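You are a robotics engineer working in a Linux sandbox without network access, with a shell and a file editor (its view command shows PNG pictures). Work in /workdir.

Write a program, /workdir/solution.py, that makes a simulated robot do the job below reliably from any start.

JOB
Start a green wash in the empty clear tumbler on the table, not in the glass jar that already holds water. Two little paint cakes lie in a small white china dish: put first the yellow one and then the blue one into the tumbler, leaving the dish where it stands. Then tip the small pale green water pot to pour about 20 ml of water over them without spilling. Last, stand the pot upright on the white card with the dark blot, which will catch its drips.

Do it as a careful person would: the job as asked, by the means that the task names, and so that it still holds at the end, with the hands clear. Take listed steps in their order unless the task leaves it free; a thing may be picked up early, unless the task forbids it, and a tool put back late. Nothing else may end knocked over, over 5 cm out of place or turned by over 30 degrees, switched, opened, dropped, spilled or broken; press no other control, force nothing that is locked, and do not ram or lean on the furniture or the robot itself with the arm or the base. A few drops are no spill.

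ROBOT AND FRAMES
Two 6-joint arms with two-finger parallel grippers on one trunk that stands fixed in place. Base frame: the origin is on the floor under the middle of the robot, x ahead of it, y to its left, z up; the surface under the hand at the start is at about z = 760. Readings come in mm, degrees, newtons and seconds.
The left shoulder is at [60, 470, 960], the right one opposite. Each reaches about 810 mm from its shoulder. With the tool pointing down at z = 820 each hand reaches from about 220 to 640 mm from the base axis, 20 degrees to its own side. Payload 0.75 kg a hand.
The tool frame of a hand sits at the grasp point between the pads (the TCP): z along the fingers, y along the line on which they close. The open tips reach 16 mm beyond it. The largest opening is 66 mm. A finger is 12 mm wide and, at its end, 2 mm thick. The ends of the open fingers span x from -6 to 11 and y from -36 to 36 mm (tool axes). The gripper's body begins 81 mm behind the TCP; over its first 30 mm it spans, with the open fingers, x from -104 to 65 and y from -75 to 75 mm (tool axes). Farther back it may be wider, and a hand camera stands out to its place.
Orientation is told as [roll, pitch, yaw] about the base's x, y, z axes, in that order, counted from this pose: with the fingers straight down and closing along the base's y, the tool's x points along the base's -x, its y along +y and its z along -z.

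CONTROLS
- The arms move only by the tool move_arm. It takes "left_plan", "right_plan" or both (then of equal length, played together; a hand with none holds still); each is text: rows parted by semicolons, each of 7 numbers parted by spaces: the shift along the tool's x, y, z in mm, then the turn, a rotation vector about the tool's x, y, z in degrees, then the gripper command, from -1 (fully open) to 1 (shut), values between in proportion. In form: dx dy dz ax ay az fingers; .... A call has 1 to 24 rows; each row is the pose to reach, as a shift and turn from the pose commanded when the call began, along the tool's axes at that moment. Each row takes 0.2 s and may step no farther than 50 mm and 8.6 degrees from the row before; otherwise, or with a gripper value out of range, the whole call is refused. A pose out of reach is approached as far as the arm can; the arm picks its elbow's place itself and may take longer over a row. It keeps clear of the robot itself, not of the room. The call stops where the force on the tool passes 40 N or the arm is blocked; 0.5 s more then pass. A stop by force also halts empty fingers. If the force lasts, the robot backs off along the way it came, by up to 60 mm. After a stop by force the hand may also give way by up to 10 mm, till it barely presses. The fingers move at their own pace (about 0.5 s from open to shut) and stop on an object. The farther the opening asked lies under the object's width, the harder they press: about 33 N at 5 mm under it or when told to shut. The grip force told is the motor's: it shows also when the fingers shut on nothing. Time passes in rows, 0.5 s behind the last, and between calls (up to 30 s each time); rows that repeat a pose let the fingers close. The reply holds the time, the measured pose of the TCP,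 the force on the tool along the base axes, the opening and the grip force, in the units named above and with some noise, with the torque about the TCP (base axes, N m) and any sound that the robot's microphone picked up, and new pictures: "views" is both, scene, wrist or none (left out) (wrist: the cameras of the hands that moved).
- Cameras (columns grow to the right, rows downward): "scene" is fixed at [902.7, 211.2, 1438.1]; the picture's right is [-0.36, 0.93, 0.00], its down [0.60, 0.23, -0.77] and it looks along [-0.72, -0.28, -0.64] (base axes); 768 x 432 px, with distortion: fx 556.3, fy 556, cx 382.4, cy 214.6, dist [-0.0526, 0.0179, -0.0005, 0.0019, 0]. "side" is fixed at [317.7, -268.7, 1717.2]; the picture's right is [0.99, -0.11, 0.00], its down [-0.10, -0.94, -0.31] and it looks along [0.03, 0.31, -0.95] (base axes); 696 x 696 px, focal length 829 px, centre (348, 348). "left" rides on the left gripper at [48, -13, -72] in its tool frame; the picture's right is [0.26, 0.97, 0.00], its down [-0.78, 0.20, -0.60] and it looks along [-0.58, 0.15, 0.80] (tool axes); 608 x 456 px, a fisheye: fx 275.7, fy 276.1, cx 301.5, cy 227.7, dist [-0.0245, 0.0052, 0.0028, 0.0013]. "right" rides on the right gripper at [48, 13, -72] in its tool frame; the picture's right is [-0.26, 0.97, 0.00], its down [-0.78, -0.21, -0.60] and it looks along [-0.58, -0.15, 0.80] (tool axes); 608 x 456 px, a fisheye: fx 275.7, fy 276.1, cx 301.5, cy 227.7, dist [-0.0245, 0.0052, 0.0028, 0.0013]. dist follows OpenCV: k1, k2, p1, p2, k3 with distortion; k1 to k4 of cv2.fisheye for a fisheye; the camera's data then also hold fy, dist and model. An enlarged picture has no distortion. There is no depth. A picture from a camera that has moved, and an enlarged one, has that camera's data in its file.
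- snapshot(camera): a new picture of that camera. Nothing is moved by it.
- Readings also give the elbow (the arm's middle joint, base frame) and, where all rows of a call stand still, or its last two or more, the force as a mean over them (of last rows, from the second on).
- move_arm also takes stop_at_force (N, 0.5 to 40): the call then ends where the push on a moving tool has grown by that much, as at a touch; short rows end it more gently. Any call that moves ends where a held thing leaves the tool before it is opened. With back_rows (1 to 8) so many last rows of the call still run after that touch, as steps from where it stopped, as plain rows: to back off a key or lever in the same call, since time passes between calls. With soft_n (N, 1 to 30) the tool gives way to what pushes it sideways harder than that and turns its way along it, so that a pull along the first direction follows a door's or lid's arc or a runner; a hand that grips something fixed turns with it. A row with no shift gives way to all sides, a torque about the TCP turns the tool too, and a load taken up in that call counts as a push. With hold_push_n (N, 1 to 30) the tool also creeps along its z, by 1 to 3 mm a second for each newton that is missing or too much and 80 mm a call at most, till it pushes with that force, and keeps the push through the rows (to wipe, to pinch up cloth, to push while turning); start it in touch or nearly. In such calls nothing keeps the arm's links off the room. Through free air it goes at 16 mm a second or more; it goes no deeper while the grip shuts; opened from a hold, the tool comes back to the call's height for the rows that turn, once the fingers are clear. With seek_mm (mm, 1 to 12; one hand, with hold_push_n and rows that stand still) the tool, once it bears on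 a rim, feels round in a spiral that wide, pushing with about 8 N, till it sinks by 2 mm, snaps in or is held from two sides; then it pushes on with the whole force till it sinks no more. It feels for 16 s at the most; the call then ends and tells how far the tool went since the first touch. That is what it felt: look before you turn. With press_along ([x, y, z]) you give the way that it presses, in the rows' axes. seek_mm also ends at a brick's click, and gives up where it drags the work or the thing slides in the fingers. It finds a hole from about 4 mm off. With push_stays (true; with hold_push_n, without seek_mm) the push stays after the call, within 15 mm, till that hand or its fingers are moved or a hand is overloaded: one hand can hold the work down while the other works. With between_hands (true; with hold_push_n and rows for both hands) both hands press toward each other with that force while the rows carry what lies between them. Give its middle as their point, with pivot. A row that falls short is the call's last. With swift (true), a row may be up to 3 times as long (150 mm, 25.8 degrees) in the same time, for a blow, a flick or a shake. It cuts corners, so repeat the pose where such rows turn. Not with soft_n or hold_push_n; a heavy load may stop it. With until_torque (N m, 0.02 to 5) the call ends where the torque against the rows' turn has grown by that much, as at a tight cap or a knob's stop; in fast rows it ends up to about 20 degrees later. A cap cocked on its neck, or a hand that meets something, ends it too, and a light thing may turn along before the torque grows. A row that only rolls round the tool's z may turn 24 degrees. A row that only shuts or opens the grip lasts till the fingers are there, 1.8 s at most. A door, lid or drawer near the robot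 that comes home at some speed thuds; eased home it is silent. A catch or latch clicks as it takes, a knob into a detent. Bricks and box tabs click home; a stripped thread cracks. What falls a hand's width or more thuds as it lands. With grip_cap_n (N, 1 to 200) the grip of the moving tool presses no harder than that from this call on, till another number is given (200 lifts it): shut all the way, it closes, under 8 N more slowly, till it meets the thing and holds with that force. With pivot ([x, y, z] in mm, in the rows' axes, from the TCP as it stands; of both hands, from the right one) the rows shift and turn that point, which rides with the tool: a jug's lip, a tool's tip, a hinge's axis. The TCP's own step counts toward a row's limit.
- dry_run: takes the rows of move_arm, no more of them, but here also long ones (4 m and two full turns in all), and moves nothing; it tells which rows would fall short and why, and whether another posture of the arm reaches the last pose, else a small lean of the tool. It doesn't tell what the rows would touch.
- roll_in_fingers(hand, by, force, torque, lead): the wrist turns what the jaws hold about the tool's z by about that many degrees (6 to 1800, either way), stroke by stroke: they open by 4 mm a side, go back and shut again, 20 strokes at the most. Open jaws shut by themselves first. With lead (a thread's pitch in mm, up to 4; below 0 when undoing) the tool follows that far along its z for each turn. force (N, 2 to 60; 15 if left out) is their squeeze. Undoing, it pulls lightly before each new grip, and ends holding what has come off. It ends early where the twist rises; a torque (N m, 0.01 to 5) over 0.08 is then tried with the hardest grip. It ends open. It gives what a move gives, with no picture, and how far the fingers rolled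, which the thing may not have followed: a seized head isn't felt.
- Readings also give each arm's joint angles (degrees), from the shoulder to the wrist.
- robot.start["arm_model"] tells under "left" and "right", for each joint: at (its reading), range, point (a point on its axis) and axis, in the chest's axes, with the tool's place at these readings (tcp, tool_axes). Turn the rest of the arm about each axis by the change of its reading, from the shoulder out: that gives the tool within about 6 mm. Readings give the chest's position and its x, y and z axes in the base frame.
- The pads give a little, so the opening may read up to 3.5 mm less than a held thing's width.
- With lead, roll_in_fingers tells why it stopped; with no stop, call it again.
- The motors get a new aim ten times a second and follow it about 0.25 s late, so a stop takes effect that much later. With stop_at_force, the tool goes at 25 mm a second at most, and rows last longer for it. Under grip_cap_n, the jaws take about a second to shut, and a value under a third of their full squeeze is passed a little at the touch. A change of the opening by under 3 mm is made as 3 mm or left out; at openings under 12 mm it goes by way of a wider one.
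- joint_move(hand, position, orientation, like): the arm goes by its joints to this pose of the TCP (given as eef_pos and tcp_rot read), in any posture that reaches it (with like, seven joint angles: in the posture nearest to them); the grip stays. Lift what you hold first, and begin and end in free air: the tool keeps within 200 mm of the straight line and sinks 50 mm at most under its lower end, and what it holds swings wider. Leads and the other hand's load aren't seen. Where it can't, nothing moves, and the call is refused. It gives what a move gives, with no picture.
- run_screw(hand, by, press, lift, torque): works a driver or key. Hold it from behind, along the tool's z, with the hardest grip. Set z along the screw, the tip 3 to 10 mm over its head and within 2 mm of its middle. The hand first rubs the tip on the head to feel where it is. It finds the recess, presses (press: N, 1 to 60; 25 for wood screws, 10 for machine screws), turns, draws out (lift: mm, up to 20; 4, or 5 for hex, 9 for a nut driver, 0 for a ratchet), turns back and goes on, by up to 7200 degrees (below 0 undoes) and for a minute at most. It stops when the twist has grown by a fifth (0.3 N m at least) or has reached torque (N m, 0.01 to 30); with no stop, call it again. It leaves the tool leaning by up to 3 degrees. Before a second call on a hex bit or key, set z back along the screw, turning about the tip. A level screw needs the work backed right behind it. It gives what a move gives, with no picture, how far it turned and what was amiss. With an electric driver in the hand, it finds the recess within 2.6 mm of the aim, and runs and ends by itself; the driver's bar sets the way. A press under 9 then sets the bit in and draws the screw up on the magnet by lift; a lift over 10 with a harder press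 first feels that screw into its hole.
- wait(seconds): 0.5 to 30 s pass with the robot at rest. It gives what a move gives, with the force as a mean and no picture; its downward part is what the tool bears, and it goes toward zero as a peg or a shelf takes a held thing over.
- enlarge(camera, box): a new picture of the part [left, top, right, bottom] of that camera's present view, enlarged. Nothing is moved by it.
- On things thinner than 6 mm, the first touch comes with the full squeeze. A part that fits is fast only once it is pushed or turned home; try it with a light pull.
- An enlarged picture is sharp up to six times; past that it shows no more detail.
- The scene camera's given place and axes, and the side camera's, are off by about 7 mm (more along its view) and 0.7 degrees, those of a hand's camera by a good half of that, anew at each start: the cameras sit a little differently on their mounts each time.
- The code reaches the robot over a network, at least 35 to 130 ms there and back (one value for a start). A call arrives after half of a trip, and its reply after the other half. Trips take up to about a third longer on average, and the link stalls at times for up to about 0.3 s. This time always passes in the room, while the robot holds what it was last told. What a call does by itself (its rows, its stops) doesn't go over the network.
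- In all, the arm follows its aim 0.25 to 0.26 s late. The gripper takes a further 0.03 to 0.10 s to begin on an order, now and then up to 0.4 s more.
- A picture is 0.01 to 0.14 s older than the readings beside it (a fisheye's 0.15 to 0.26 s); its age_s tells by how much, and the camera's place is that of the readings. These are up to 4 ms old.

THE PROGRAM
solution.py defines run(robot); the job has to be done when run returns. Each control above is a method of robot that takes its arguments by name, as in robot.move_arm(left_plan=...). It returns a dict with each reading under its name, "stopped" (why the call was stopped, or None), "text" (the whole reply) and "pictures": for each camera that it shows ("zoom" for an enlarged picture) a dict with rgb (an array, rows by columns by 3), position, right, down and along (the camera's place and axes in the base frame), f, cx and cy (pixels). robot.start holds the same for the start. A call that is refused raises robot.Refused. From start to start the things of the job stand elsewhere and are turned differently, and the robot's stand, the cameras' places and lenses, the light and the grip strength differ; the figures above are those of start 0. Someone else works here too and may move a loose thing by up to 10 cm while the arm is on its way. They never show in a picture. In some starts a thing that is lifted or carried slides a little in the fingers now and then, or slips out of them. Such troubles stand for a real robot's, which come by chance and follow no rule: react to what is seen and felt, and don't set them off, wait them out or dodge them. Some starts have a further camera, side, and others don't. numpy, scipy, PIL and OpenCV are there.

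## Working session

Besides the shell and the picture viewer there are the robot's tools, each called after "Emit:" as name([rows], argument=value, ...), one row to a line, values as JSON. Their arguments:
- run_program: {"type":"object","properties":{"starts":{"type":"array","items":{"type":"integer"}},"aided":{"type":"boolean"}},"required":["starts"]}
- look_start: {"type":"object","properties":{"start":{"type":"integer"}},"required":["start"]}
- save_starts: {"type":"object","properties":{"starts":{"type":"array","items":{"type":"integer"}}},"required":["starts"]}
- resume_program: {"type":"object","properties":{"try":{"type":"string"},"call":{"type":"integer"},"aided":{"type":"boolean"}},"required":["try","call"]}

Start 0 reads:
clock: 0.0
left_eef_pos: [267.5, 113.1, 1090.6]
left_tcp_rot: [0.6, 0.3, 0.0]
left_wrist_force: [-0.7, 0.4, -0.2]
left_ft_torque: [-0.05, -0.03, 0.06]
left_finger_gap: 66.0
left_gripper_force: 0.1
left_joint angles: [59.8, 11.7, 0.0, 69.0, 0.0, 100.0, 59.7]
left_elbow: [120.0, 367.0, 1242.1]
right_eef_pos: [265.8, -116.8, 1079.5]
right_tcp_rot: [-0.6, 0.2, 0.0]
right_wrist_force: [-0.2, 0.5, -0.1]
right_ft_torque: [-0.03, 0.04, -0.02]
right_finger_gap: 66.0
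right_gripper_force: 0.1
right_joint angles: [59.8, 10.4, 0.0, 72.9, -0.1, 97.3, 59.8]
right_elbow: [117.0, -371.9, 1244.0]
chest position: [-0.0, -0.0, 960.1]
chest axes: [[1.0, 0.0, 0.0], [0.0, 1.0, 0.0], [0.0, 0.0, 1.0]]
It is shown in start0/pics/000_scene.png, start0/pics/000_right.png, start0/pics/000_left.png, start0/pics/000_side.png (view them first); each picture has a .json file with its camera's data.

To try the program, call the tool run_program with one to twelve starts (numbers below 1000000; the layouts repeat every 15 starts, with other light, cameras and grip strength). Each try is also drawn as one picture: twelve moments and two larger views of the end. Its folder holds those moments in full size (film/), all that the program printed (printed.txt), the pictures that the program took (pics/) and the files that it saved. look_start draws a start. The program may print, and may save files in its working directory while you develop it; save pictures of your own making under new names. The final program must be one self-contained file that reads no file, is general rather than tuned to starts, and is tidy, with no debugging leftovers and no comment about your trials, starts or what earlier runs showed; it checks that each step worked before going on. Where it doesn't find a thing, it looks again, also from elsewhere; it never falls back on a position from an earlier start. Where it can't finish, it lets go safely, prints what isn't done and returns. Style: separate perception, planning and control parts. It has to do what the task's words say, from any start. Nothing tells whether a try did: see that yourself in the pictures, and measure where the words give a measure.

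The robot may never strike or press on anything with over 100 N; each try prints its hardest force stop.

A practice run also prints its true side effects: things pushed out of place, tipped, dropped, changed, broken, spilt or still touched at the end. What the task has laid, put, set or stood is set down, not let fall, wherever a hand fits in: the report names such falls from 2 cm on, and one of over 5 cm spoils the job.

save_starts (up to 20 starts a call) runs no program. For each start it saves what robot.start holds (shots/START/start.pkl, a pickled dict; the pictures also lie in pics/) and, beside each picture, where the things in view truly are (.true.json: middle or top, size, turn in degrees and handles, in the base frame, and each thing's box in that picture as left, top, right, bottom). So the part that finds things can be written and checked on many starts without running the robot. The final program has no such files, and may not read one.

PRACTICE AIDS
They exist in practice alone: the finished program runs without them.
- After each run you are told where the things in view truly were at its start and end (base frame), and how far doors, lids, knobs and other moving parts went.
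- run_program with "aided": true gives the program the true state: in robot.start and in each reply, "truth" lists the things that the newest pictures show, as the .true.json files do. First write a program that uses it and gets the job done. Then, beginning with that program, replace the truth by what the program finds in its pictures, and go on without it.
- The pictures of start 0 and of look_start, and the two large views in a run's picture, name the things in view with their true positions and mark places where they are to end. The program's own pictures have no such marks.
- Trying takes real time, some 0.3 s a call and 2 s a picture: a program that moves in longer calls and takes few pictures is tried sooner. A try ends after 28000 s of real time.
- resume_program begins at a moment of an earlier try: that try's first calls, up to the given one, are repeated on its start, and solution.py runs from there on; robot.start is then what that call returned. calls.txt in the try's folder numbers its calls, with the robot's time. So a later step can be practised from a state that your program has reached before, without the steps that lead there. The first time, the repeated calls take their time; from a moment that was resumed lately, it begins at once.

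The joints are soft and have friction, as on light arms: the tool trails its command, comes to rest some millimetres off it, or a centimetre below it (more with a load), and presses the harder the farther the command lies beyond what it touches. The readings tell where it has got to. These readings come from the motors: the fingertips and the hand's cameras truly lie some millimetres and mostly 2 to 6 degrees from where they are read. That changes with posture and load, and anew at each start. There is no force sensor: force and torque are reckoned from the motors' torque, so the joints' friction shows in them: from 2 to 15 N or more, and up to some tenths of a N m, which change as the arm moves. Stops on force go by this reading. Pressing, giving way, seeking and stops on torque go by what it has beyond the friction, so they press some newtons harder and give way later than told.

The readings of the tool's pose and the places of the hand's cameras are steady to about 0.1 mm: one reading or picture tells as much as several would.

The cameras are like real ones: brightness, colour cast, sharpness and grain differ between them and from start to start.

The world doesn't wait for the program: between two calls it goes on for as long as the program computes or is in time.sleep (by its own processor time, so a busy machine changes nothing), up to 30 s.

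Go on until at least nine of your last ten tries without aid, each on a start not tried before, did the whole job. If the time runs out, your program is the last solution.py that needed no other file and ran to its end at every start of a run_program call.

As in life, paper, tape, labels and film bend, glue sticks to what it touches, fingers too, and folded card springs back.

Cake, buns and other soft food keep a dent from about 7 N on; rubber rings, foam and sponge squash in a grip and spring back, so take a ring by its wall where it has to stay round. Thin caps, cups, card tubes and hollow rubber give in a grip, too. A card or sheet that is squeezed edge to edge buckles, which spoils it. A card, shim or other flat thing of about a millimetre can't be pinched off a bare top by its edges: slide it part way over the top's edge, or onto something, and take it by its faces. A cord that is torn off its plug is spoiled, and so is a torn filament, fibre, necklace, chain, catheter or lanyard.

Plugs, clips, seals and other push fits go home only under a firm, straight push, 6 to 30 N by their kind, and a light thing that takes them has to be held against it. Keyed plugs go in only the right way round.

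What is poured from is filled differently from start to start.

```bash
cd /workdir; ls -laR . | head -50; cat start0/pics/*.json; nproc; python3 -c "import cv2, scipy, numpy; print(cv2.__version__, scipy.__version__, numpy.__version__)"
```

```text
.:
total 16
drwxr-xr-x  4 agent agent 4096 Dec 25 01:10 .
drwxr-xr-x 22 root  root  4096 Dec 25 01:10 ..
drwxr-xr-x  2 agent agent 4096 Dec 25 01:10 pics
drwxr-xr-x  3 agent agent 4096 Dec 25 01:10 start0

./pics:
total 8
drwxr-xr-x 2 agent agent 4096 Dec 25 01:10 .
drwxr-xr-x 4 agent agent 4096 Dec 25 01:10 ..

./start0:
total 12
drwxr-xr-x 3 agent agent 4096 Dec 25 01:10 .
drwxr-xr-x 4 agent agent 4096 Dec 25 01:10 ..
drwxr-xr-x 2 agent agent 4096 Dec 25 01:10 pics

./start0/pics:
total 2016
drwxr-xr-x 2 agent agent   4096 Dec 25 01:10 .
drwxr-xr-x 3 agent agent   4096 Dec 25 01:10 ..
-rw-r--r-- 1 agent agent    270 Jan  1  1970 000_left.json
-rw-r--r-- 1 agent agent 378764 Jan  1  1970 000_left.png
-rw-r--r-- 1 agent agent    274 Jan  1  1970 000_right.json
-rw-r--r-- 1 agent agent 392206 Jan  1  1970 000_right.png
-rw-r--r-- 1 agent agent    274 Jan  1  1970 000_scene.json
-rw-r--r-- 1 agent agent 550016 Jan  1  1970 000_scene.png
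-rw-r--r-- 1 agent agent    196 Jan  1  1970 000_side.json
-rw-r--r-- 1 agent agent 711800 Jan  1  1970 000_side.png
{"position": [219.3, 100.2, 1162.2], "right": [-0.2568, 0.9664, 0.009], "down": [0.7788, 0.2014, 0.594], "along": [0.5723, 0.1596, -0.8044], "f": 275.7, "cx": 301.5, "cy": 227.7, "fy": 276.1, "dist": [-0.0245, 0.0052, 0.0028, 0.0013], "model": "fisheye", "age_s": 0.187}{"position": [216.4, -102.8, 1152.9], "right": [0.2544, 0.967, -0.0137], "down": [0.7784, -0.1964, 0.5963], "along": [0.5739, -0.1623, -0.8027], "f": 275.7, "cx": 301.5, "cy": 227.7, "fy": 276.1, "dist": [-0.0245, 0.0052, 0.0028, 0.0013], "model": "fisheye", "age_s": 0.155}{"position": [902.7, 211.2, 1438.1], "right": [-0.3596, 0.9331, 0.0], "down": [0.5959, 0.2297, -0.7695], "along": [-0.718, -0.2767, -0.6387], "f": 556.3, "cx": 382.4, "cy": 214.6, "fy": 556.0, "dist": [-0.0526, 0.0179, -0.0005, 0.0019, 0], "model": "radial", "age_s": 0.109}{"position": [317.7, -268.7, 1717.2], "right": [0.9944, -0.1058, 0.0], "down": [-0.1005, -0.9449, -0.3117], "along": [0.033, 0.3099, -0.9502], "f": 828.8, "cx": 348.0, "cy": 348.0, "age_s": 0.133}2
4.12.0 1.16.1 2.3.5
```

View /workdir/start0/pics/000_scene.png

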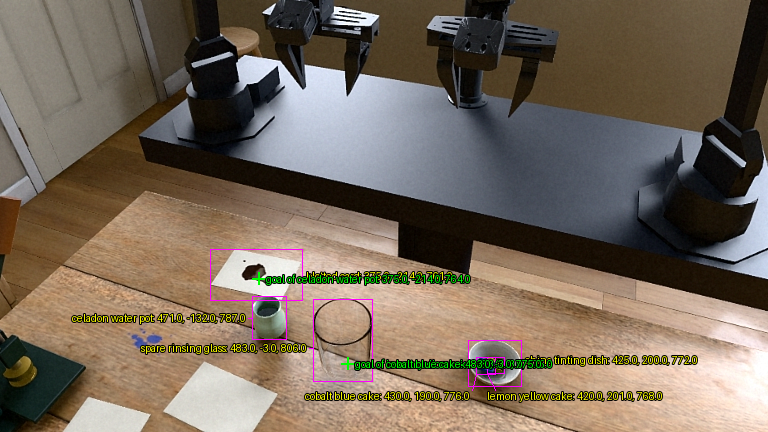

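View /workdir/start0/pics/000_side.png

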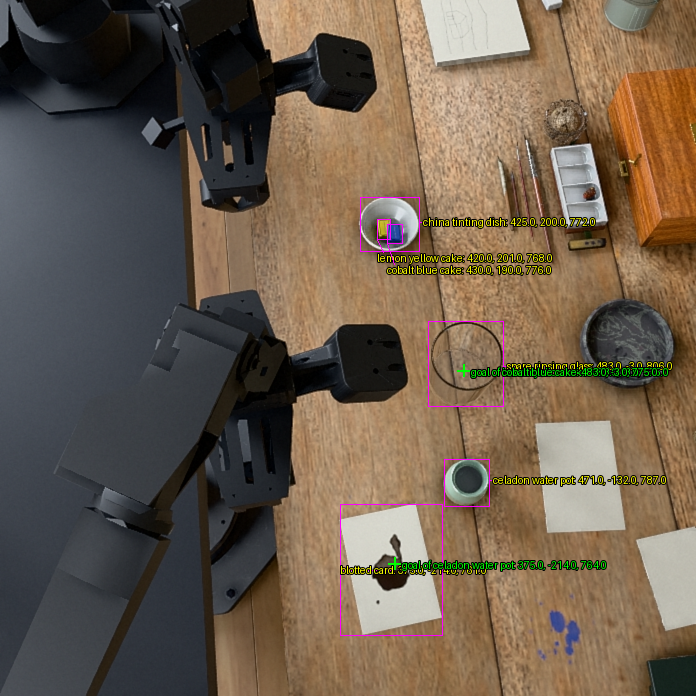

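View /workdir/start0/pics/000_left.png

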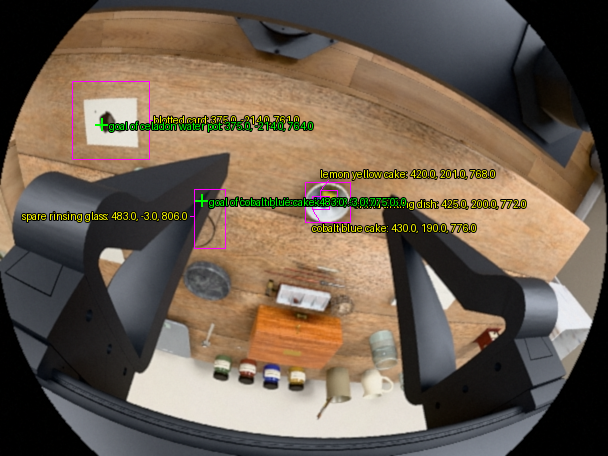

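View /workdir/start0/pics/000_right.png

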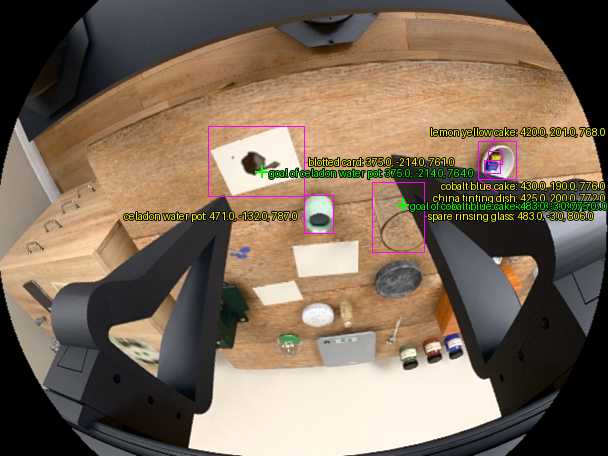

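Emit:
save_starts(starts=[0,1,2,3,4,5,6,7,8,9,10,11,12,13,14,15,16,17,18,19])

```text
shots/0: start.pkl, pics/000_scene.true.json, pics/000_right.true.json, pics/000_left.true.json, pics/000_side.true.json
shots/1: start.pkl, pics/000_scene.true.json, pics/000_right.true.json, pics/000_left.true.json, pics/000_side.true.json
shots/2: start.pkl, pics/000_scene.true.json, pics/000_right.true.json, pics/000_left.true.json, pics/000_side.true.json
shots/3: start.pkl, pics/000_scene.true.json, pics/000_right.true.json, pics/000_left.true.json, pics/000_side.true.json
shots/4: start.pkl, pics/000_scene.true.json, pics/000_right.true.json, pics/000_left.true.json, pics/000_side.true.json
shots/5: start.pkl, pics/000_scene.true.json, pics/000_right.true.json, pics/000_left.true.json, pics/000_side.true.json
shots/6: start.pkl, pics/000_scene.true.json, pics/000_right.true.json, pics/000_left.true.json, pics/000_side.true.json
shots/7: start.pkl, pics/000_scene.true.json, pics/000_right.true.json, pics/000_left.true.json, pics/000_side.true.json
shots/8: start.pkl, pics/000_scene.true.json, pics/000_right.true.json, pics/000_left.true.json, pics/000_side.true.json
shots/9: start.pkl, pics/000_scene.true.json, pics/000_right.true.json, pics/000_left.true.json, pics/000_side.true.json
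shots/10: start.pkl, pics/000_scene.true.json, pics/000_right.true.json, pics/000_left.true.json, pics/000_side.true.json
shots/11: start.pkl, pics/000_scene.true.json, pics/000_right.true.json, pics/000_left.true.json, pics/000_side.true.json
shots/12: start.pkl, pics/000_scene.true.json, pics/000_right.true.json, pics/000_left.true.json, pics/000_side.true.json
shots/13: start.pkl, pics/000_scene.true.json, pics/000_right.true.json, pics/000_left.true.json, pics/000_side.true.json
shots/14: start.pkl, pics/000_scene.true.json, pics/000_right.true.json, pics/000_left.true.json, pics/000_side.true.json
shots/15: start.pkl, pics/000_scene.true.json, pics/000_right.true.json, pics/000_left.true.json, pics/000_side.true.json
shots/16: start.pkl, pics/000_scene.true.json, pics/000_right.true.json, pics/000_left.true.json, pics/000_side.true.json
shots/17: start.pkl, pics/000_scene.true.json, pics/000_right.true.json, pics/000_left.true.json, pics/000_side.true.json
shots/18: start.pkl, pics/000_scene.true.json, pics/000_right.true.json, pics/000_left.true.json, pics/000_side.true.json
shots/19: start.pkl, pics/000_scene.true.json, pics/000_right.true.json, pics/000_left.true.json, pics/000_side.true.json
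```

```bash
cd /workdir; ls shots/0 shots/0/pics shots/1/pics; cat shots/0/pics/000_scene.true.json; echo; cat shots/0/pics/000_side.true.json; python3 -c "
import pickle
d=pickle.load(open('shots/0/start.pkl','rb'))
for k,v in d.items():
    if k=='pictures':
        for c,p in v.items(): print(c,{a:(b if a!='rgb' else b.shape) for a,b in p.items()})
    else: print(k,repr(v))
"
```

```text
shots/0:
pics
start.pkl

shots/0/pics:
000_left.json
000_left.png
000_left.true.json
000_right.json
000_right.png
000_right.true.json
000_scene.json
000_scene.png
000_scene.true.json
000_side.json
000_side.png
000_side.true.json

shots/1/pics:
000_left.json
000_left.png
000_left.true.json
000_right.json
000_right.png
000_right.true.json
000_scene.json
000_scene.png
000_scene.true.json
000_side.json
000_side.png
000_side.true.json
{"time_s": 0.0, "things": [{"name": "lemon yellow cake", "centre": [420.0, 201.0, 768.0], "size": [24.0, 16.0, 8.0], "yaw": -90.0, "tilt": 0, "foot_top_z": [764.0, 772.0], "box": [487, 357, 504, 373]}, {"name": "spare rinsing glass", "centre": [483.0, -3.0, 806.0], "size": [80.0, 78.0, 92.0], "yaw": 97.0, "tilt": 0, "foot_top_z": [760.0, 852.0], "box": [313, 299, 372, 381]}, {"name": "cobalt blue cake", "centre": [430.0, 190.0, 776.0], "size": [24.0, 16.0, 8.0], "yaw": -92.0, "tilt": 10, "foot_top_z": [770.0, 781.0], "box": [476, 357, 495, 374]}, {"name": "celadon water pot", "centre": [471.0, -132.0, 787.0], "size": [48.0, 47.0, 55.0], "yaw": 164.0, "tilt": 0, "foot_top_z": [760.0, 815.0], "box": [252, 296, 286, 339]}, {"name": "blotted card", "centre": [375.0, -214.0, 761.0], "size": [127.0, 89.0, 2.0], "yaw": 96.0, "tilt": 0, "foot_top_z": [760.0, 761.0], "box": [210, 249, 302, 300]}, {"name": "china tinting dish", "centre": [425.0, 200.0, 772.0], "size":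 [74.0, 72.0, 25.0], "yaw": -90.0, "tilt": 0, "foot_top_z": [760.0, 785.0], "box": [468, 340, 521, 386]}]}
{"time_s": 0.0, "things": [{"name": "lemon yellow cake", "centre": [420.0, 201.0, 768.0], "size": [24.0, 16.0, 8.0], "yaw": -90.0, "tilt": 0, "foot_top_z": [764.0, 772.0], "box": [377, 219, 390, 239]}, {"name": "spare rinsing glass", "centre": [483.0, -3.0, 806.0], "size": [80.0, 78.0, 92.0], "yaw": 97.0, "tilt": 0, "foot_top_z": [760.0, 852.0], "box": [428, 321, 503, 406]}, {"name": "cobalt blue cake", "centre": [430.0, 190.0, 776.0], "size": [24.0, 16.0, 8.0], "yaw": -92.0, "tilt": 10, "foot_top_z": [770.0, 781.0], "box": [387, 224, 402, 243]}, {"name": "celadon water pot", "centre": [471.0, -132.0, 787.0], "size": [48.0, 47.0, 55.0], "yaw": 164.0, "tilt": 0, "foot_top_z": [760.0, 815.0], "box": [444, 459, 489, 506]}, {"name": "blotted card", "centre": [375.0, -214.0, 761.0], "size": [127.0, 89.0, 2.0], "yaw": 96.0, "tilt": 0, "foot_top_z": [760.0, 761.0], "box": [340, 504, 442, 635]}, {"name": "china tinting dish", "centre": [425.0, 200.0, 772.0], "size": [74.0, 72.0, 25.0], "yaw": -90.0, "tilt": 0, "foot_top_z": [760.0, 785.0], "box": [360, 197, 419, 251]}]}stopped None
text 'clock: 0.0\nleft_eef_pos: [267.5, 113.1, 1090.6]\nleft_tcp_rot: [0.6, 0.3, 0.0]\nleft_wrist_force: [-0.7, 0.4, -0.2]\nleft_ft_torque: [-0.05, -0.03, 0.06]\nleft_finger_gap: 66.0\nleft_gripper_force: 0.1\nleft_joint angles: [59.8, 11.7, 0.0, 69.0, 0.0, 100.0, 59.7]\nleft_elbow: [120.0, 367.0, 1242.1]\nright_eef_pos: [265.8, -116.8, 1079.5]\nright_tcp_rot: [-0.6, 0.2, 0.0]\nright_wrist_force: [-0.2, 0.5, -0.1]\nright_ft_torque: [-0.03, 0.04, -0.02]\nright_finger_gap: 66.0\nright_gripper_force: 0.1\nright_joint angles: [59.8, 10.4, 0.0, 72.9, -0.1, 97.3, 59.8]\nright_elbow: [117.0, -371.9, 1244.0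]\nchest position: [-0.0, -0.0, 960.1]\nchest axes: [[1.0, 0.0, 0.0], [0.0, 1.0, 0.0], [0.0, 0.0, 1.0]]'
clock 0.0
left_eef_pos [267.5, 113.1, 1090.6]
left_tcp_rot [0.6, 0.3, 0.0]
left_wrist_force [-0.7, 0.4, -0.2]
left_ft_torque [-0.05, -0.03, 0.06]
left_finger_gap 66.0
left_gripper_force 0.1
left_joint angles [59.8, 11.7, 0.0, 69.0, 0.0, 100.0, 59.7]
left_elbow [120.0, 367.0, 1242.1]
right_eef_pos [265.8, -116.8, 1079.5]
right_tcp_rot [-0.6, 0.2, 0.0]
right_wrist_force [-0.2, 0.5, -0.1]
right_ft_torque [-0.03, 0.04, -0.02]
right_finger_gap 66.0
right_gripper_force 0.1
right_joint angles [59.8, 10.4, 0.0, 72.9, -0.1, 97.3, 59.8]
right_elbow [117.0, -371.9, 1244.0]
chest position [-0.0, -0.0, 960.1]
chest axes [[1.0, 0.0, 0.0], [0.0, 1.0, 0.0], [0.0, 0.0, 1.0]]
scene {'position': array([ 902.7,  211.2, 1438.1]), 'right': array([-0.3596,  0.9331,  0.    ]), 'down': array([ 0.5959,  0.2297, -0.7695]), 'along': array([-0.718 , -0.2767, -0.6387]), 'f': 556.3, 'cx': 382.4, 'cy': 214.6, 'fy': 556.0, 'dist': array([-0.0526,  0.0179, -0.0005,  0.0019,  0.    ]), 'model': 'radial', 'age_s': 0.109, 'rgb': (432, 768, 3)}
right {'position': array([ 216.4, -102.8, 1152.9]), 'right': array([ 0.2544,  0.967 , -0.0137]), 'down': array([ 0.7784, -0.1964,  0.5963]), 'along': array([ 0.5739, -0.1623, -0.8027]), 'f': 275.7, 'cx': 301.5, 'cy': 227.7, 'fy': 276.1, 'dist': array([-0.0245,  0.0052,  0.0028,  0.0013]), 'model': 'fisheye', 'age_s': 0.155, 'rgb': (456, 608, 3)}
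left {'position': array([ 219.3,  100.2, 1162.2]), 'right': array([-0.2568,  0.9664,  0.009 ]), 'down': array([0.7788, 0.2014, 0.594 ]), 'along': array([ 0.5723,  0.1596, -0.8044]), 'f': 275.7, 'cx': 301.5, 'cy': 227.7, 'fy': 276.1, 'dist': array([-0.0245,  0.0052,  0.0028,  0.0013]), 'model': 'fisheye', 'age_s': 0.187, 'rgb': (456, 608, 3)}
side {'position': array([ 317.7, -268.7, 1717.2]), 'right': array([ 0.9944, -0.1058,  0.    ]), 'down': array([-0.1005, -0.9449, -0.3117]), 'along': array([ 0.033 ,  0.3099, -0.9502]), 'f': 828.8, 'cx': 348.0, 'cy': 348.0, 'age_s': 0.133, 'rgb': (696, 696, 3)}
arm_model {'left': {'at': [59.82, 11.7, 0.0, 68.99, -0.01, 100.01, 59.73], 'range': [[-175.0, 175.0], [-104.0, 70.0], [0.0, 0.0], [2.0, 178.0], [-175.0, 175.0], [-105.0, 126.0], [-175.0, 175.0]], 'point': [[60.0, 470.0, -48.1], [60.0, 470.0, 0.0], [60.0, 470.0, 0.0], [119.9, 367.0, 281.7], [219.1, 196.4, 314.0], [268.7, 111.1, 330.2], [268.1, 112.2, 225.5]], 'axis': [[0.0, 0.0, -1.0], [0.8645, 0.5027, 0.0], [0.0, 0.0, 0.0], [0.8645, 0.5027, 0.0], [-0.4961, 0.8531, -0.1617], [0.8645, 0.5027, 0.0001], [0.0061, -0.0107, 0.9999]], 'slides': [False, False, False, False, False, False, False], 'tcp': [267.6, 113.2, 130.5], 'tool_axes': [[-1.0, 0.0007, 0.0053], [0.0008, 0.9999, 0.0107], [-0.0053, 0.0107, -0.9999]]}, 'right': {'at': [59.83, 10.45, 0.0, 72.86, -0.07, 97.34, 59.75], 'range': [[-175.0, 175.0], [-104.0, 70.0], [0.0, 0.0], [2.0, 178.0], [-175.0, 175.0], [-105.0, 126.0], [-175.0, 175.0]], 'point': [[60.0, -470.0, -48.0], [60.0, -470.0, 0.0], [60.0, -470.0, 0.0], [116.8, -372.3, 284.2], [216.6, -200.6, 307.5], [266.5, -114.7, 319.2], [266.0, -115.8, 214.4]], 'axis': [[0.0, 0.0, 1.0], [-0.8646, 0.5025, 0.0], [0.0, 0.0, 0.0], [-0.8646, 0.5025, 0.0], [0.4991, 0.8587, 0.1165], [-0.8645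, 0.5027, -0.0013], [-0.0045, -0.0104, -0.9999]], 'slides': [False, False, False, False, False, False, False], 'tcp': [265.7, -116.8, 119.4], 'tool_axes': [[-1.0, -0.0004, 0.0037], [-0.0005, 0.9999, -0.0104], [-0.0037, -0.0104, -0.9999]]}}
```

```bash
cd /workdir; cat > tab.py <<'E'
import json,glob,pickle,sys
for s in range(20):
    T={}
    for f in glob.glob(f'shots/{s}/pics/*.true.json'):
        for t in json.load(open(f))['things']: T[t['name']]=t
    d=pickle.load(open(f'shots/{s}/start.pkl','rb'))
    print(s, list(d['pictures']), d['left_eef_pos'], d['right_eef_pos'], d['chest position'], d['pictures']['scene']['position'], d['pictures']['scene']['along'], d['pictures']['scene']['f'])
    for n in sorted(T):
        t=T[n]; print('    ',n.ljust(22),t['centre'],t['size'],t['yaw'],t['tilt'],t['foot_top_z'], {k:v for k,v in t.items() if k not in ('name','centre','size','yaw','tilt','foot_top_z','box')})
E
python3 tab.py
```

```text
0 ['scene', 'right', 'left', 'side'] [267.5, 113.1, 1090.6] [265.8, -116.8, 1079.5] [-0.0, -0.0, 960.1] [ 902.7  211.2 1438.1] [-0.718  -0.2767 -0.6387] 556.3
     blotted card           [375.0, -214.0, 761.0] [127.0, 89.0, 2.0] 96.0 0 [760.0, 761.0] {}
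     celadon water pot      [471.0, -132.0, 787.0] [48.0, 47.0, 55.0] 164.0 0 [760.0, 815.0] {}
     china tinting dish     [425.0, 200.0, 772.0] [74.0, 72.0, 25.0] -90.0 0 [760.0, 785.0] {}
     cobalt blue cake       [430.0, 190.0, 776.0] [24.0, 16.0, 8.0] -92.0 10 [770.0, 781.0] {}
     lemon yellow cake      [420.0, 201.0, 768.0] [24.0, 16.0, 8.0] -90.0 0 [764.0, 772.0] {}
     spare rinsing glass    [483.0, -3.0, 806.0] [80.0, 78.0, 92.0] 97.0 0 [760.0, 852.0] {}
1 ['scene', 'right', 'left', 'side'] [324.4, 141.7, 1057.4] [275.7, -91.1, 1057.7] [-0.3, -0.0, 959.8] [ 689.6 -299.  1598.9] [-0.3761  0.3775 -0.8462] 436.1
     blotted card           [411.0, -115.0, 761.0] [127.0, 89.0, 2.0] 119.0 0 [760.0, 761.0] {}
     celadon water pot      [530.0, -172.0, 787.0] [48.0, 47.0, 55.0] -67.0 0 [760.0, 815.0] {}
     china tinting dish     [525.0, 200.0, 772.0] [74.0, 72.0, 25.0] -90.0 0 [760.0, 785.0] {}
     cobalt blue cake       [531.0, 190.0, 776.0] [24.0, 16.0, 8.0] -92.0 10 [770.0, 781.0] {}
     lemon yellow cake      [520.0, 201.0, 768.0] [24.0, 16.0, 8.0] -90.0 0 [764.0, 772.0] {}
     spare rinsing glass    [419.0, 74.0, 806.0] [80.0, 78.0, 92.0] 163.0 0 [760.0, 852.0] {}
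2 ['scene', 'right', 'left', 'side'] [326.2, 138.2, 1058.1] [272.5, -99.4, 1057.2] [-0.1, 0.1, 959.9] [ 785.1   -4.7 1573.7] [-0.642  -0.0585 -0.7644] 525.2
     blotted card           [351.0, -229.0, 761.0] [127.0, 89.0, 2.0] 147.0 0 [760.0, 761.0] {}
     brown pencil stub      [546.0, 183.0, 762.0] [74.0, 4.0, 4.0] -92.0 0 [760.0, 764.0] {}
     celadon water pot      [440.0, -54.0, 787.0] [48.0, 47.0, 55.0] -117.0 0 [760.0, 815.0] {}
     china tinting dish     [375.0, 150.0, 772.0] [74.0, 72.0, 25.0] -90.0 0 [760.0, 785.0] {}
     cobalt blue cake       [381.0, 140.0, 776.0] [24.0, 16.0, 8.0] -92.0 10 [770.0, 781.0] {}
     dip pen                [575.0, 178.0, 764.0] [191.0, 8.0, 7.0] -90.0 0 [760.0, 767.0] {}
     fine red brush         [559.0, 189.0, 761.0] [147.0, 3.0, 3.0] -91.0 0 [760.0, 763.0] {}
     gamboge lump           [636.0, 170.0, 776.0] [14.0, 16.0, 10.0] -90.0 0 [770.0, 781.0] {}
     gilt ink stick         [624.0, 103.0, 764.0] [11.0, 48.0, 7.0] -90.0 0 [760.0, 767.0] {}
     lemon yellow cake      [370.0, 151.0, 768.0] [24.0, 16.0, 8.0] -90.0 0 [764.0, 772.0] {}Traceback (most recent call last):
  File "/workdir/tab.py", line 9, in <module>
    t=T[n]; print('    ',n.ljust(22),t['centre'],t['size'],t['yaw'],t['tilt'],t['foot_top_z'], {k:v for k,v in t.items() if k not in ('name','centre','size','yaw','tilt','foot_top_z','box')})
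                                                 ~^^^^^^^^
KeyError: 'size'
```

```bash
cd /workdir; mkdir -p v; cat > mont.py <<'E'
import cv2,numpy as np,sys
def mont(ims,cols,size=None):
    if size: ims=[cv2.resize(i,size,interpolation=cv2.INTER_AREA if i.shape[1]>size[0] else cv2.INTER_CUBIC) for i in ims]
    h=max(i.shape[0] for i in ims); w=max(i.shape[1] for i in ims)
    rows=(len(ims)+cols-1)//cols
    o=np.zeros((rows*h,cols*w,3),np.uint8)
    for k,i in enumerate(ims):
        r,c=divmod(k,cols); o[r*h:r*h+i.shape[0],c*w:c*w+i.shape[1]]=i
    return o
E
python3 -c "
from mont import *
for j,rg in enumerate([range(0,6),range(6,12),range(12,18)]):
    cv2.imwrite(f'v/sc{j}.png',mont([cv2.imread(f'shots/{s}/pics/000_scene.png') for s in rg],2))
"
```

```text
(no output)
```

```bash
cd /workdir; cat > tab.py <<'E'
import json,glob,pickle,sys
main=['blotted card','celadon water pot','china tinting dish','cobalt blue cake','lemon yellow cake','spare rinsing glass']
O={}
for s in range(20):
    T={}
    for f in glob.glob(f'shots/{s}/pics/*.true.json'):
        for t in json.load(open(f))['things']: T[t['name']]=t
    d=pickle.load(open(f'shots/{s}/start.pkl','rb'))
    print(s, 'side' in list(d['pictures']), d['left_eef_pos'], d['right_eef_pos'], d['chest position'], d['pictures']['scene']['position'], d['pictures']['scene']['f'])
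    for n in sorted(T):
        t=T[n]
        if n in main: print('    ',n.ljust(22),t['centre'],t.get('size') if s in(0,7,16) else '',t.get('yaw'),t.get('tilt'))
        else: O.setdefault(n,[]).append((s,t.get('centre',t),t.get('size')))
for n,v in O.items(): print(n,v[:4],len(v))
E
python3 tab.py
```

```text
0 True [267.5, 113.1, 1090.6] [265.8, -116.8, 1079.5] [-0.0, -0.0, 960.1] [ 902.7  211.2 1438.1] 556.3
     blotted card           [375.0, -214.0, 761.0] [127.0, 89.0, 2.0] 96.0 0
     celadon water pot      [471.0, -132.0, 787.0] [48.0, 47.0, 55.0] 164.0 0
     china tinting dish     [425.0, 200.0, 772.0] [74.0, 72.0, 25.0] -90.0 0
     cobalt blue cake       [430.0, 190.0, 776.0] [24.0, 16.0, 8.0] -92.0 10
     lemon yellow cake      [420.0, 201.0, 768.0] [24.0, 16.0, 8.0] -90.0 0
     spare rinsing glass    [483.0, -3.0, 806.0] [80.0, 78.0, 92.0] 97.0 0
1 True [324.4, 141.7, 1057.4] [275.7, -91.1, 1057.7] [-0.3, -0.0, 959.8] [ 689.6 -299.  1598.9] 436.1
     blotted card           [411.0, -115.0, 761.0]  119.0 0
     celadon water pot      [530.0, -172.0, 787.0]  -67.0 0
     china tinting dish     [525.0, 200.0, 772.0]  -90.0 0
     cobalt blue cake       [531.0, 190.0, 776.0]  -92.0 10
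     lemon yellow cake      [520.0, 201.0, 768.0]  -90.0 0
     spare rinsing glass    [419.0, 74.0, 806.0]  163.0 0
2 True [326.2, 138.2, 1058.1] [272.5, -99.4, 1057.2] [-0.1, 0.1, 959.9] [ 785.1   -4.7 1573.7] 525.2
     blotted card           [351.0, -229.0, 761.0]  147.0 0
     celadon water pot      [440.0, -54.0, 787.0]  -117.0 0
     china tinting dish     [375.0, 150.0, 772.0]  -90.0 0
     cobalt blue cake       [381.0, 140.0, 776.0]  -92.0 10
     lemon yellow cake      [370.0, 151.0, 768.0]  -90.0 0
     spare rinsing glass    [338.0, 45.0, 806.0]  -76.0 0
3 True [340.7, 491.7, 1126.6] [395.6, -469.3, 1036.1] [0.0, -0.1, 959.9] [ 713.8  640.1 1531. ] 532.0
     blotted card           [304.0, 30.0, 761.0]  27.0 0
     celadon water pot      [438.0, 167.0, 787.0]  112.0 0
     china tinting dish     [375.0, 350.0, 772.0]  -90.0 0
     cobalt blue cake       [380.0, 340.0, 776.0]  -92.0 10
     lemon yellow cake      [370.0, 351.0, 768.0]  -90.0 0
     spare rinsing glass    [286.0, 230.0, 806.0]  -23.0 0
4 True [360.9, 213.0, 1058.3] [285.9, -49.5, 1057.1] [-0.1, -0.1, 960.0] [ 802.6 -269.9 1516.5] 522.9
     blotted card           [417.0, -103.0, 761.0]  -112.0 0
     celadon water pot      [511.0, -57.0, 787.0]  -82.0 0
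     china tinting dish     [475.0, 200.0, 772.0]  -90.0 0
     cobalt blue cake       [481.0, 190.0, 776.0]  -92.0 10
     lemon yellow cake      [470.0, 201.0, 768.0]  -90.0 0
     spare rinsing glass    [539.0, 85.0, 806.0]  69.0 0
5 True [257.7, 133.6, 1117.5] [273.0, -98.7, 1091.4] [0.1, -0.2, 960.0] [ 836.8  320.7 1443.2] 544.0
     blotted card           [371.0, -165.0, 761.0]  -111.0 0
     celadon water pot      [488.0, -94.0, 787.0]  -113.0 0
     china tinting dish     [425.0, 200.0, 772.0]  -90.0 0
     cobalt blue cake       [431.0, 190.0, 776.0]  -92.0 10
     lemon yellow cake      [420.0, 201.0, 768.0]  -90.0 0
     spare rinsing glass    [493.0, 3.0, 806.0]  -166.0 0
6 True [286.1, 209.8, 1118.1] [285.7, -48.4, 1056.5] [-0.0, -0.0, 960.0] [ 772.3 -121.8 1558.3] 522.2
     blotted card           [343.0, -131.0, 761.0]  143.0 0
     celadon water pot      [492.0, -29.0, 787.0]  -85.0 0
     china tinting dish     [425.0, 200.0, 772.0]  -90.0 0
     cobalt blue cake       [431.0, 190.0, 776.0]  -92.0 10
     lemon yellow cake      [420.0, 201.0, 768.0]  -90.0 0
     spare rinsing glass    [451.0, 80.0, 806.0]  120.0 0
7 True [323.1, 144.7, 1058.1] [324.0, -143.0, 1058.4] [0.2, 0.0, 960.0] [ 412.8 -990.  1510.2] 556.3
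     blotted card           [320.0, -171.0, 761.0] [127.0, 89.0, 2.0] -129.0 0
     celadon water pot      [489.0, -167.0, 787.0] [48.0, 47.0, 55.0] -155.0 0
     china tinting dish     [425.0, 200.0, 772.0] [74.0, 72.0, 25.0] -90.0 0
     cobalt blue cake       [430.0, 190.0, 776.0] [24.0, 16.0, 8.0] -92.0 10
     lemon yellow cake      [420.0, 201.0, 768.0] [24.0, 16.0, 8.0] -90.0 0
     spare rinsing glass    [484.0, 50.0, 806.0] [80.0, 78.0, 92.0] -140.0 0
8 True [266.4, 115.7, 1082.6] [272.4, -99.3, 1058.1] [0.0, 0.0, 959.8] [ 859.7  101.9 1469.7] 469.7
     blotted card           [349.0, -144.0, 761.0]  94.0 0
     celadon water pot      [475.0, -142.0, 787.0]  -93.0 0
     china tinting dish     [475.0, 150.0, 772.0]  -90.0 0
     cobalt blue cake       [481.0, 140.0, 776.0]  -92.0 10
     lemon yellow cake      [470.0, 151.0, 768.0]  -90.0 0
     spare rinsing glass    [370.0, -6.0, 806.0]  5.0 0
9 True [314.1, 164.5, 1057.9] [310.8, -169.2, 1084.3] [0.0, -0.1, 960.1] [ 697.5  490.1 1872.9] 556.3
     blotted card           [372.0, -177.0, 761.0]  60.0 0
     celadon water pot      [479.0, -122.0, 787.0]  24.0 0
     china tinting dish     [475.0, 150.0, 772.0]  -90.0 0
     cobalt blue cake       [480.0, 140.0, 776.0]  -92.0 10
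     lemon yellow cake      [470.0, 151.0, 768.0]  -90.0 0
     spare rinsing glass    [400.0, -14.0, 806.0]  -40.0 0
10 True [266.2, 116.6, 1086.3] [280.3, -74.5, 1057.4] [0.0, 0.0, 960.0] [ 709.  -407.9 1506. ] 461.7
     blotted card           [403.0, -120.0, 761.0]  -172.0 0
     celadon water pot      [536.0, -143.0, 787.0]  55.0 0
     china tinting dish     [525.0, 200.0, 772.0]  -90.0 0
     cobalt blue cake       [531.0, 190.0, 776.0]  -92.0 10
     lemon yellow cake      [520.0, 201.0, 768.0]  -90.0 0
     spare rinsing glass    [407.0, 10.0, 806.0]  -27.0 0
11 True [273.1, 98.0, 1083.5] [311.5, -168.0, 1058.6] [0.0, 0.1, 959.9] [ 756.5 -520.  1426.6] 468.0
     blotted card           [399.0, -224.0, 761.0]  3.0 0
     celadon water pot      [542.0, -132.0, 787.0]  -137.0 0
     china tinting dish     [475.0, 150.0, 772.0]  -90.0 0
     cobalt blue cake       [480.0, 140.0, 776.0]  -92.0 10
     lemon yellow cake      [470.0, 151.0, 768.0]  -90.0 0
     spare rinsing glass    [487.0, -1.0, 806.0]  67.0 0
12 True [303.4, 183.3, 1106.7] [268.6, -109.7, 1089.2] [0.1, -0.0, 960.0] [ 228.5 -646.3 1457.9] 474.0
     blotted card           [395.0, -182.0, 761.0]  -162.0 0
     celadon water pot      [461.0, -47.0, 787.0]  -78.0 0
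     china tinting dish     [475.0, 150.0, 772.0]  -90.0 0
     cobalt blue cake       [480.0, 140.0, 776.0]  -92.0 10
     lemon yellow cake      [470.0, 151.0, 768.0]  -90.0 0
     spare rinsing glass    [354.0, 78.0, 806.0]  122.0 0
13 True [287.5, 208.5, 1144.2] [278.8, -80.1, 1091.7] [-0.1, -0.1, 960.0] [ 766.8 -550.  1768.6] 556.3
     blotted card           [329.0, -6.0, 761.0]  97.0 0
     celadon water pot      [487.0, -86.0, 787.0]  -178.0 0
     china tinting dish     [425.0, 200.0, 772.0]  -90.0 0
     cobalt blue cake       [430.0, 190.0, 776.0]  -92.0 10
     lemon yellow cake      [420.0, 201.0, 768.0]  -90.0 0
     spare rinsing glass    [470.0, 67.0, 806.0]  87.0 0
14 True [312.8, 166.8, 1106.5] [277.0, -87.1, 1080.7] [-0.0, 0.1, 960.0] [ -69.6 -357.7 1522.8] 556.3
     blotted card           [284.0, -89.0, 761.0]  -21.0 0
     celadon water pot      [418.0, -74.0, 787.0]  123.0 0
     china tinting dish     [375.0, 150.0, 772.0]  -90.0 0
     cobalt blue cake       [380.0, 140.0, 776.0]  -92.0 10
     lemon yellow cake      [370.0, 151.0, 768.0]  -90.0 0
     spare rinsing glass    [337.0, 39.0, 806.0]  -178.0 0
15 True [324.4, 142.6, 1057.9] [271.3, -102.3, 1058.0] [-0.1, -0.1, 959.9] [ 737.4 -358.7 1551.4] 500.8
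     blotted card           [375.0, -214.0, 761.0]  95.0 0
     celadon water pot      [471.0, -132.0, 787.0]  164.0 0
     china tinting dish     [425.0, 200.0, 772.0]  -90.0 0
     cobalt blue cake       [431.0, 190.0, 776.0]  -92.0 10
     lemon yellow cake      [420.0, 201.0, 768.0]  -90.0 0
     spare rinsing glass    [483.0, -3.0, 806.0]  97.0 0
16 True [322.1, 146.2, 1057.9] [270.0, -105.7, 1105.1] [0.1, -0.1, 960.1] [ 753.7 -255.3 1581.4] 431.6
     blotted card           [411.0, -115.0, 761.0] [127.0, 89.0, 2.0] 119.0 0
     celadon water pot      [530.0, -172.0, 787.0] [48.0, 47.0, 55.0] -67.0 0
     china tinting dish     [525.0, 200.0, 772.0] [74.0, 72.0, 25.0] -90.0 0
     cobalt blue cake       [530.0, 190.0, 776.0] [24.0, 16.0, 8.0] -92.0 10
     lemon yellow cake      [520.0, 201.0, 768.0] [24.0, 16.0, 8.0] -90.0 0
     spare rinsing glass    [419.0, 74.0, 806.0] [80.0, 78.0, 92.0] 163.0 0
17 True [265.4, 117.5, 1110.8] [269.1, -107.9, 1097.8] [0.0, 0.0, 959.8] [ 310.9  592.2 1400.1] 533.2
     blotted card           [351.0, -229.0, 761.0]  147.0 0
     celadon water pot      [440.0, -54.0, 787.0]  -117.0 0
     china tinting dish     [375.0, 150.0, 772.0]  -90.0 0
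     cobalt blue cake       [380.0, 140.0, 776.0]  -92.0 10
     lemon yellow cake      [370.0, 151.0, 768.0]  -90.0 0
     spare rinsing glass    [338.0, 45.0, 806.0]  -76.0 0
18 True [286.9, 305.1, 1187.0] [395.6, -469.5, 1036.4] [0.1, 0.0, 960.1] [-117.2  381.8 1677. ] 556.3
     blotted card           [304.0, 30.0, 761.0]  27.0 0
     celadon water pot      [438.0, 167.0, 787.0]  112.0 0
     china tinting dish     [375.0, 350.0, 772.0]  -90.0 0
     cobalt blue cake       [380.0, 340.0, 776.0]  -92.0 10
     lemon yellow cake      [370.0, 351.0, 768.0]  -90.0 0
     spare rinsing glass    [286.0, 230.0, 806.0]  -23.0 0
19 True [291.0, 202.9, 1107.2] [276.9, -85.4, 1057.6] [-0.1, -0.1, 959.8] [ 942.2 -427.8 1785.9] 556.3
     blotted card           [417.0, -103.0, 761.0]  -112.0 0
     celadon water pot      [511.0, -57.0, 787.0]  -82.0 0
     china tinting dish     [475.0, 200.0, 772.0]  -90.0 0
     cobalt blue cake       [481.0, 190.0, 776.0]  -92.0 10
     lemon yellow cake      [470.0, 201.0, 768.0]  -90.0 0
     spare rinsing glass    [539.0, 85.0, 806.0]  69.0 0
brown pencil stub [(2, [546.0, 183.0, 762.0], [74.0, 4.0, 4.0]), (3, [546.0, 383.0, 762.0], [74.0, 4.0, 4.0]), (4, [646.0, 233.0, 762.0], [74.0, 4.0, 4.0]), (7, [596.0, 233.0, 762.0], [74.0, 4.0, 4.0])] 7
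dip pen [(2, [575.0, 178.0, 764.0], [191.0, 8.0, 7.0]), (3, [575.0, 378.0, 764.0], [191.0, 8.0, 7.0]), (4, [675.0, 228.0, 764.0], [191.0, 8.0, 7.0]), (7, [625.0, 228.0, 764.0], [191.0, 8.0, 7.0])] 6
fine red brush [(2, [559.0, 189.0, 761.0], [147.0, 3.0, 3.0]), (3, [559.0, 389.0, 761.0], [147.0, 3.0, 3.0]), (4, [659.0, 239.0, 761.0], [147.0, 3.0, 3.0]), (7, [609.0, 239.0, 761.0], [147.0, 3.0, 3.0])] 6
gamboge lump [(2, [636.0, 170.0, 776.0], [14.0, 16.0, 10.0])] 1
gilt ink stick [(2, [624.0, 103.0, 764.0], [11.0, 48.0, 7.0])] 1
natural sponge [(2, [625.0, 275.0, 779.0], None)] 1
quill pen [(2, [534.0, 189.0, 763.0], [110.0, 7.0, 6.0]), (3, [534.0, 389.0, 763.0], [110.0, 7.0, 6.0]), (4, [634.0, 239.0, 763.0], [110.0, 7.0, 6.0]), (7, [584.0, 239.0, 763.0], [110.0, 7.0, 6.0])] 8
right ribbon tab [(2, [628.0, 116.0, 763.0], None)] 1
slant palette [(2, [626.0, 183.0, 772.0], [113.0, 51.0, 13.0])] 1
wooden cover [(2, [625.0, 181.0, 763.0], [118.0, 51.0, 6.0])] 1
embosser lever [(3, [567.0, -260.0, 969.0], None), (7, [617.0, -410.0, 969.0], None), (18, [567.0, -260.0, 969.0], None)] 3
embossing die [(3, [632.0, -260.0, 817.0], None), (18, [632.0, -260.0, 817.0], None)] 2
trial card [(7, [600.0, -135.0, 761.0], [127.0, 89.0, 2.0]), (8, [561.0, -185.0, 761.0], [127.0, 89.0, 2.0]), (9, [590.0, -185.0, 761.0], [127.0, 89.0, 2.0]), (15, [607.0, -135.0, 761.0], [127.0, 89.0, 2.0])] 4
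```

View /workdir/v/sc0.png

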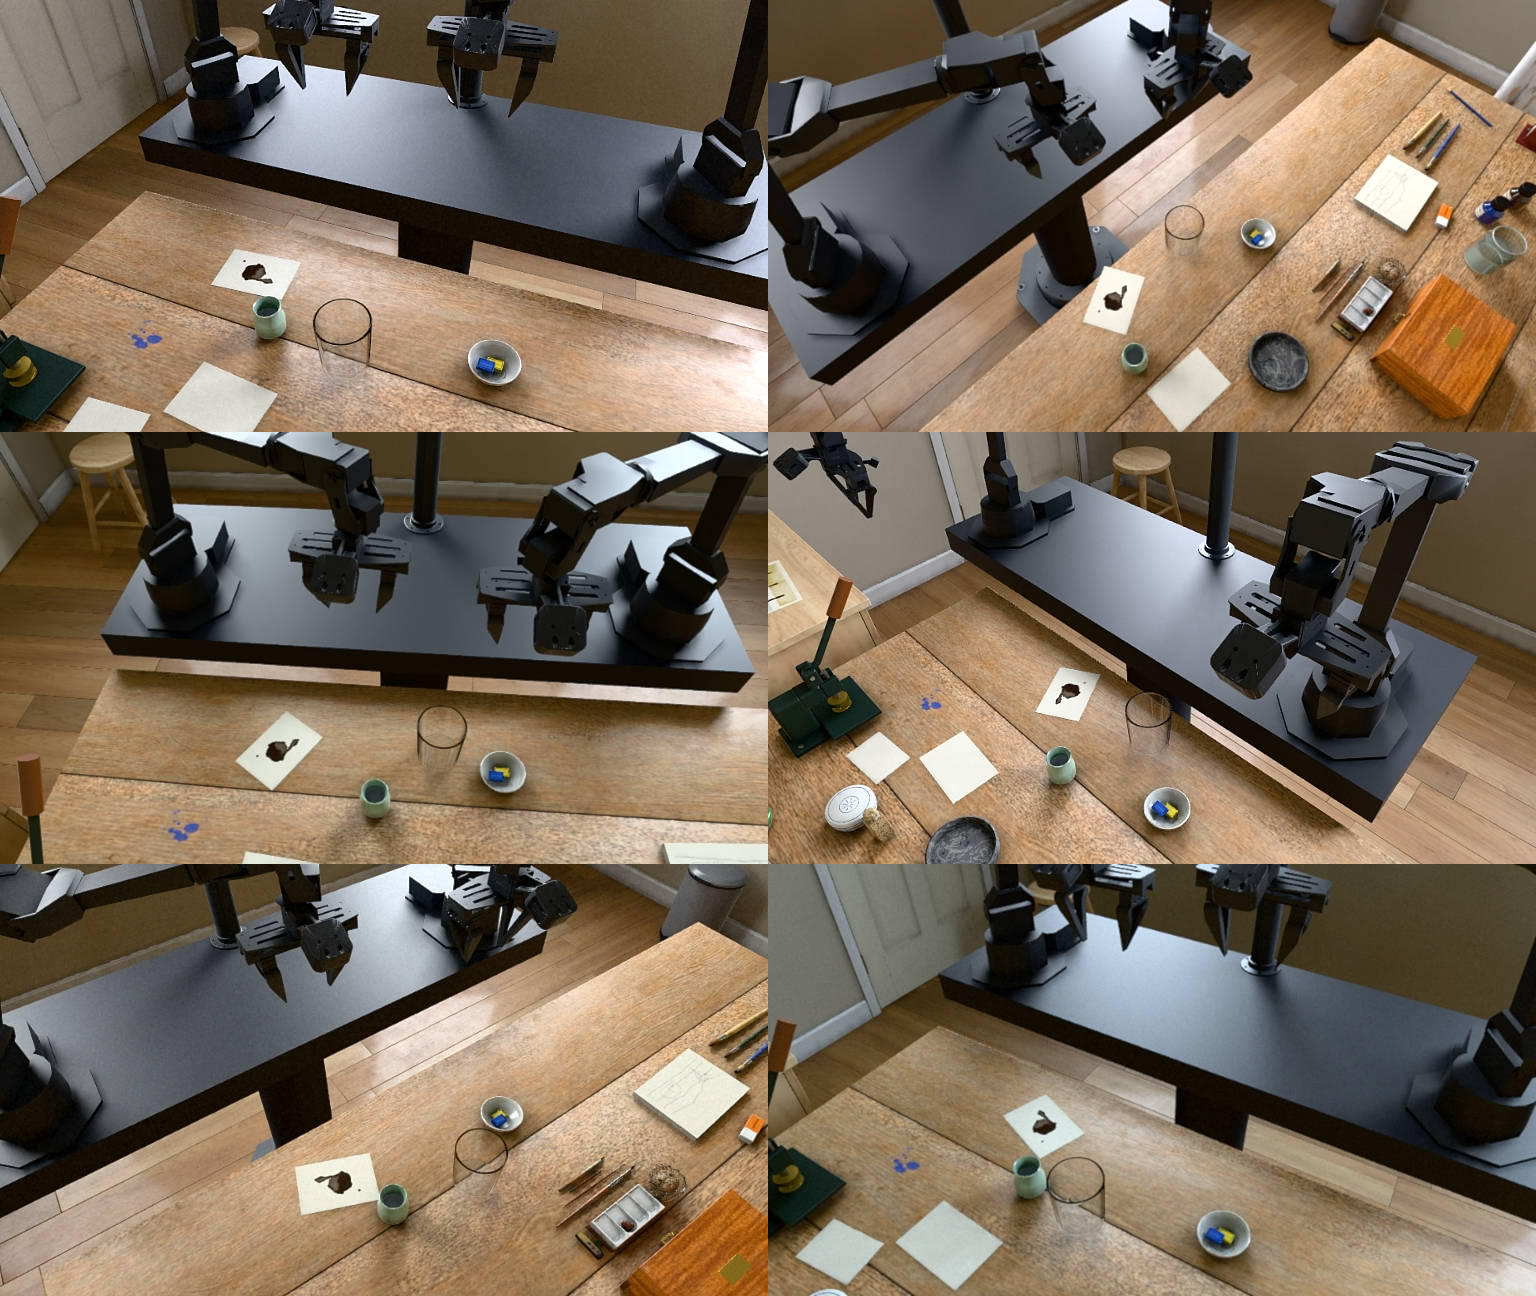

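```bash
cd /workdir; cat > solution.py <<'E'
import numpy as np, pickle
def run(robot):
    s=robot.start
    print([k for k in s], [m for m in dir(robot) if not m.startswith('_')])
    print(s.get('truth'))
    r=robot.enlarge(camera='scene',box=[455,335,535,390])
    print(r['text'], {k:(v if k!='rgb' else v.shape) for k,v in r['pictures']['zoom'].items()})
    r=robot.enlarge(camera='scene',box=[230,280,310,350])
    r=robot.enlarge(camera='scene',box=[280,290,400,400])
    r=robot.enlarge(camera='side',box=[350,185,430,265])
    r=robot.enlarge(camera='side',box=[426,440,506,520])
    r=robot.enlarge(camera='left',box=[290,165,370,235])
    print(r['text'], {k:(v if k!='rgb' else v.shape) for k,v in r['pictures']['zoom'].items()})
    r=robot.enlarge(camera='scene',box=[400,0,580,130])
    r=robot.move_arm(left_plan='0 0 0 0 0 0 0.5;0 0 0 0 0 0 0.5;0 0 0 0 0 0 0.5',right_plan='0 0 0 0 0 0 1;0 0 0 0 0 0 1;0 0 0 0 0 0 1',views='both')
    print(r['text'], r.keys(), r['pictures'].keys())
    print(r.get('truth'))
    r=robot.enlarge(camera='scene',box=[400,0,580,130])
    r=robot.dry_run(left_plan='0 0 200 0 0 0 0.5;0 0 200 0 90 0 0.5;0 0 200 0 -90 0 0.5')
    print(r)
E
```

```text
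(no output)
```

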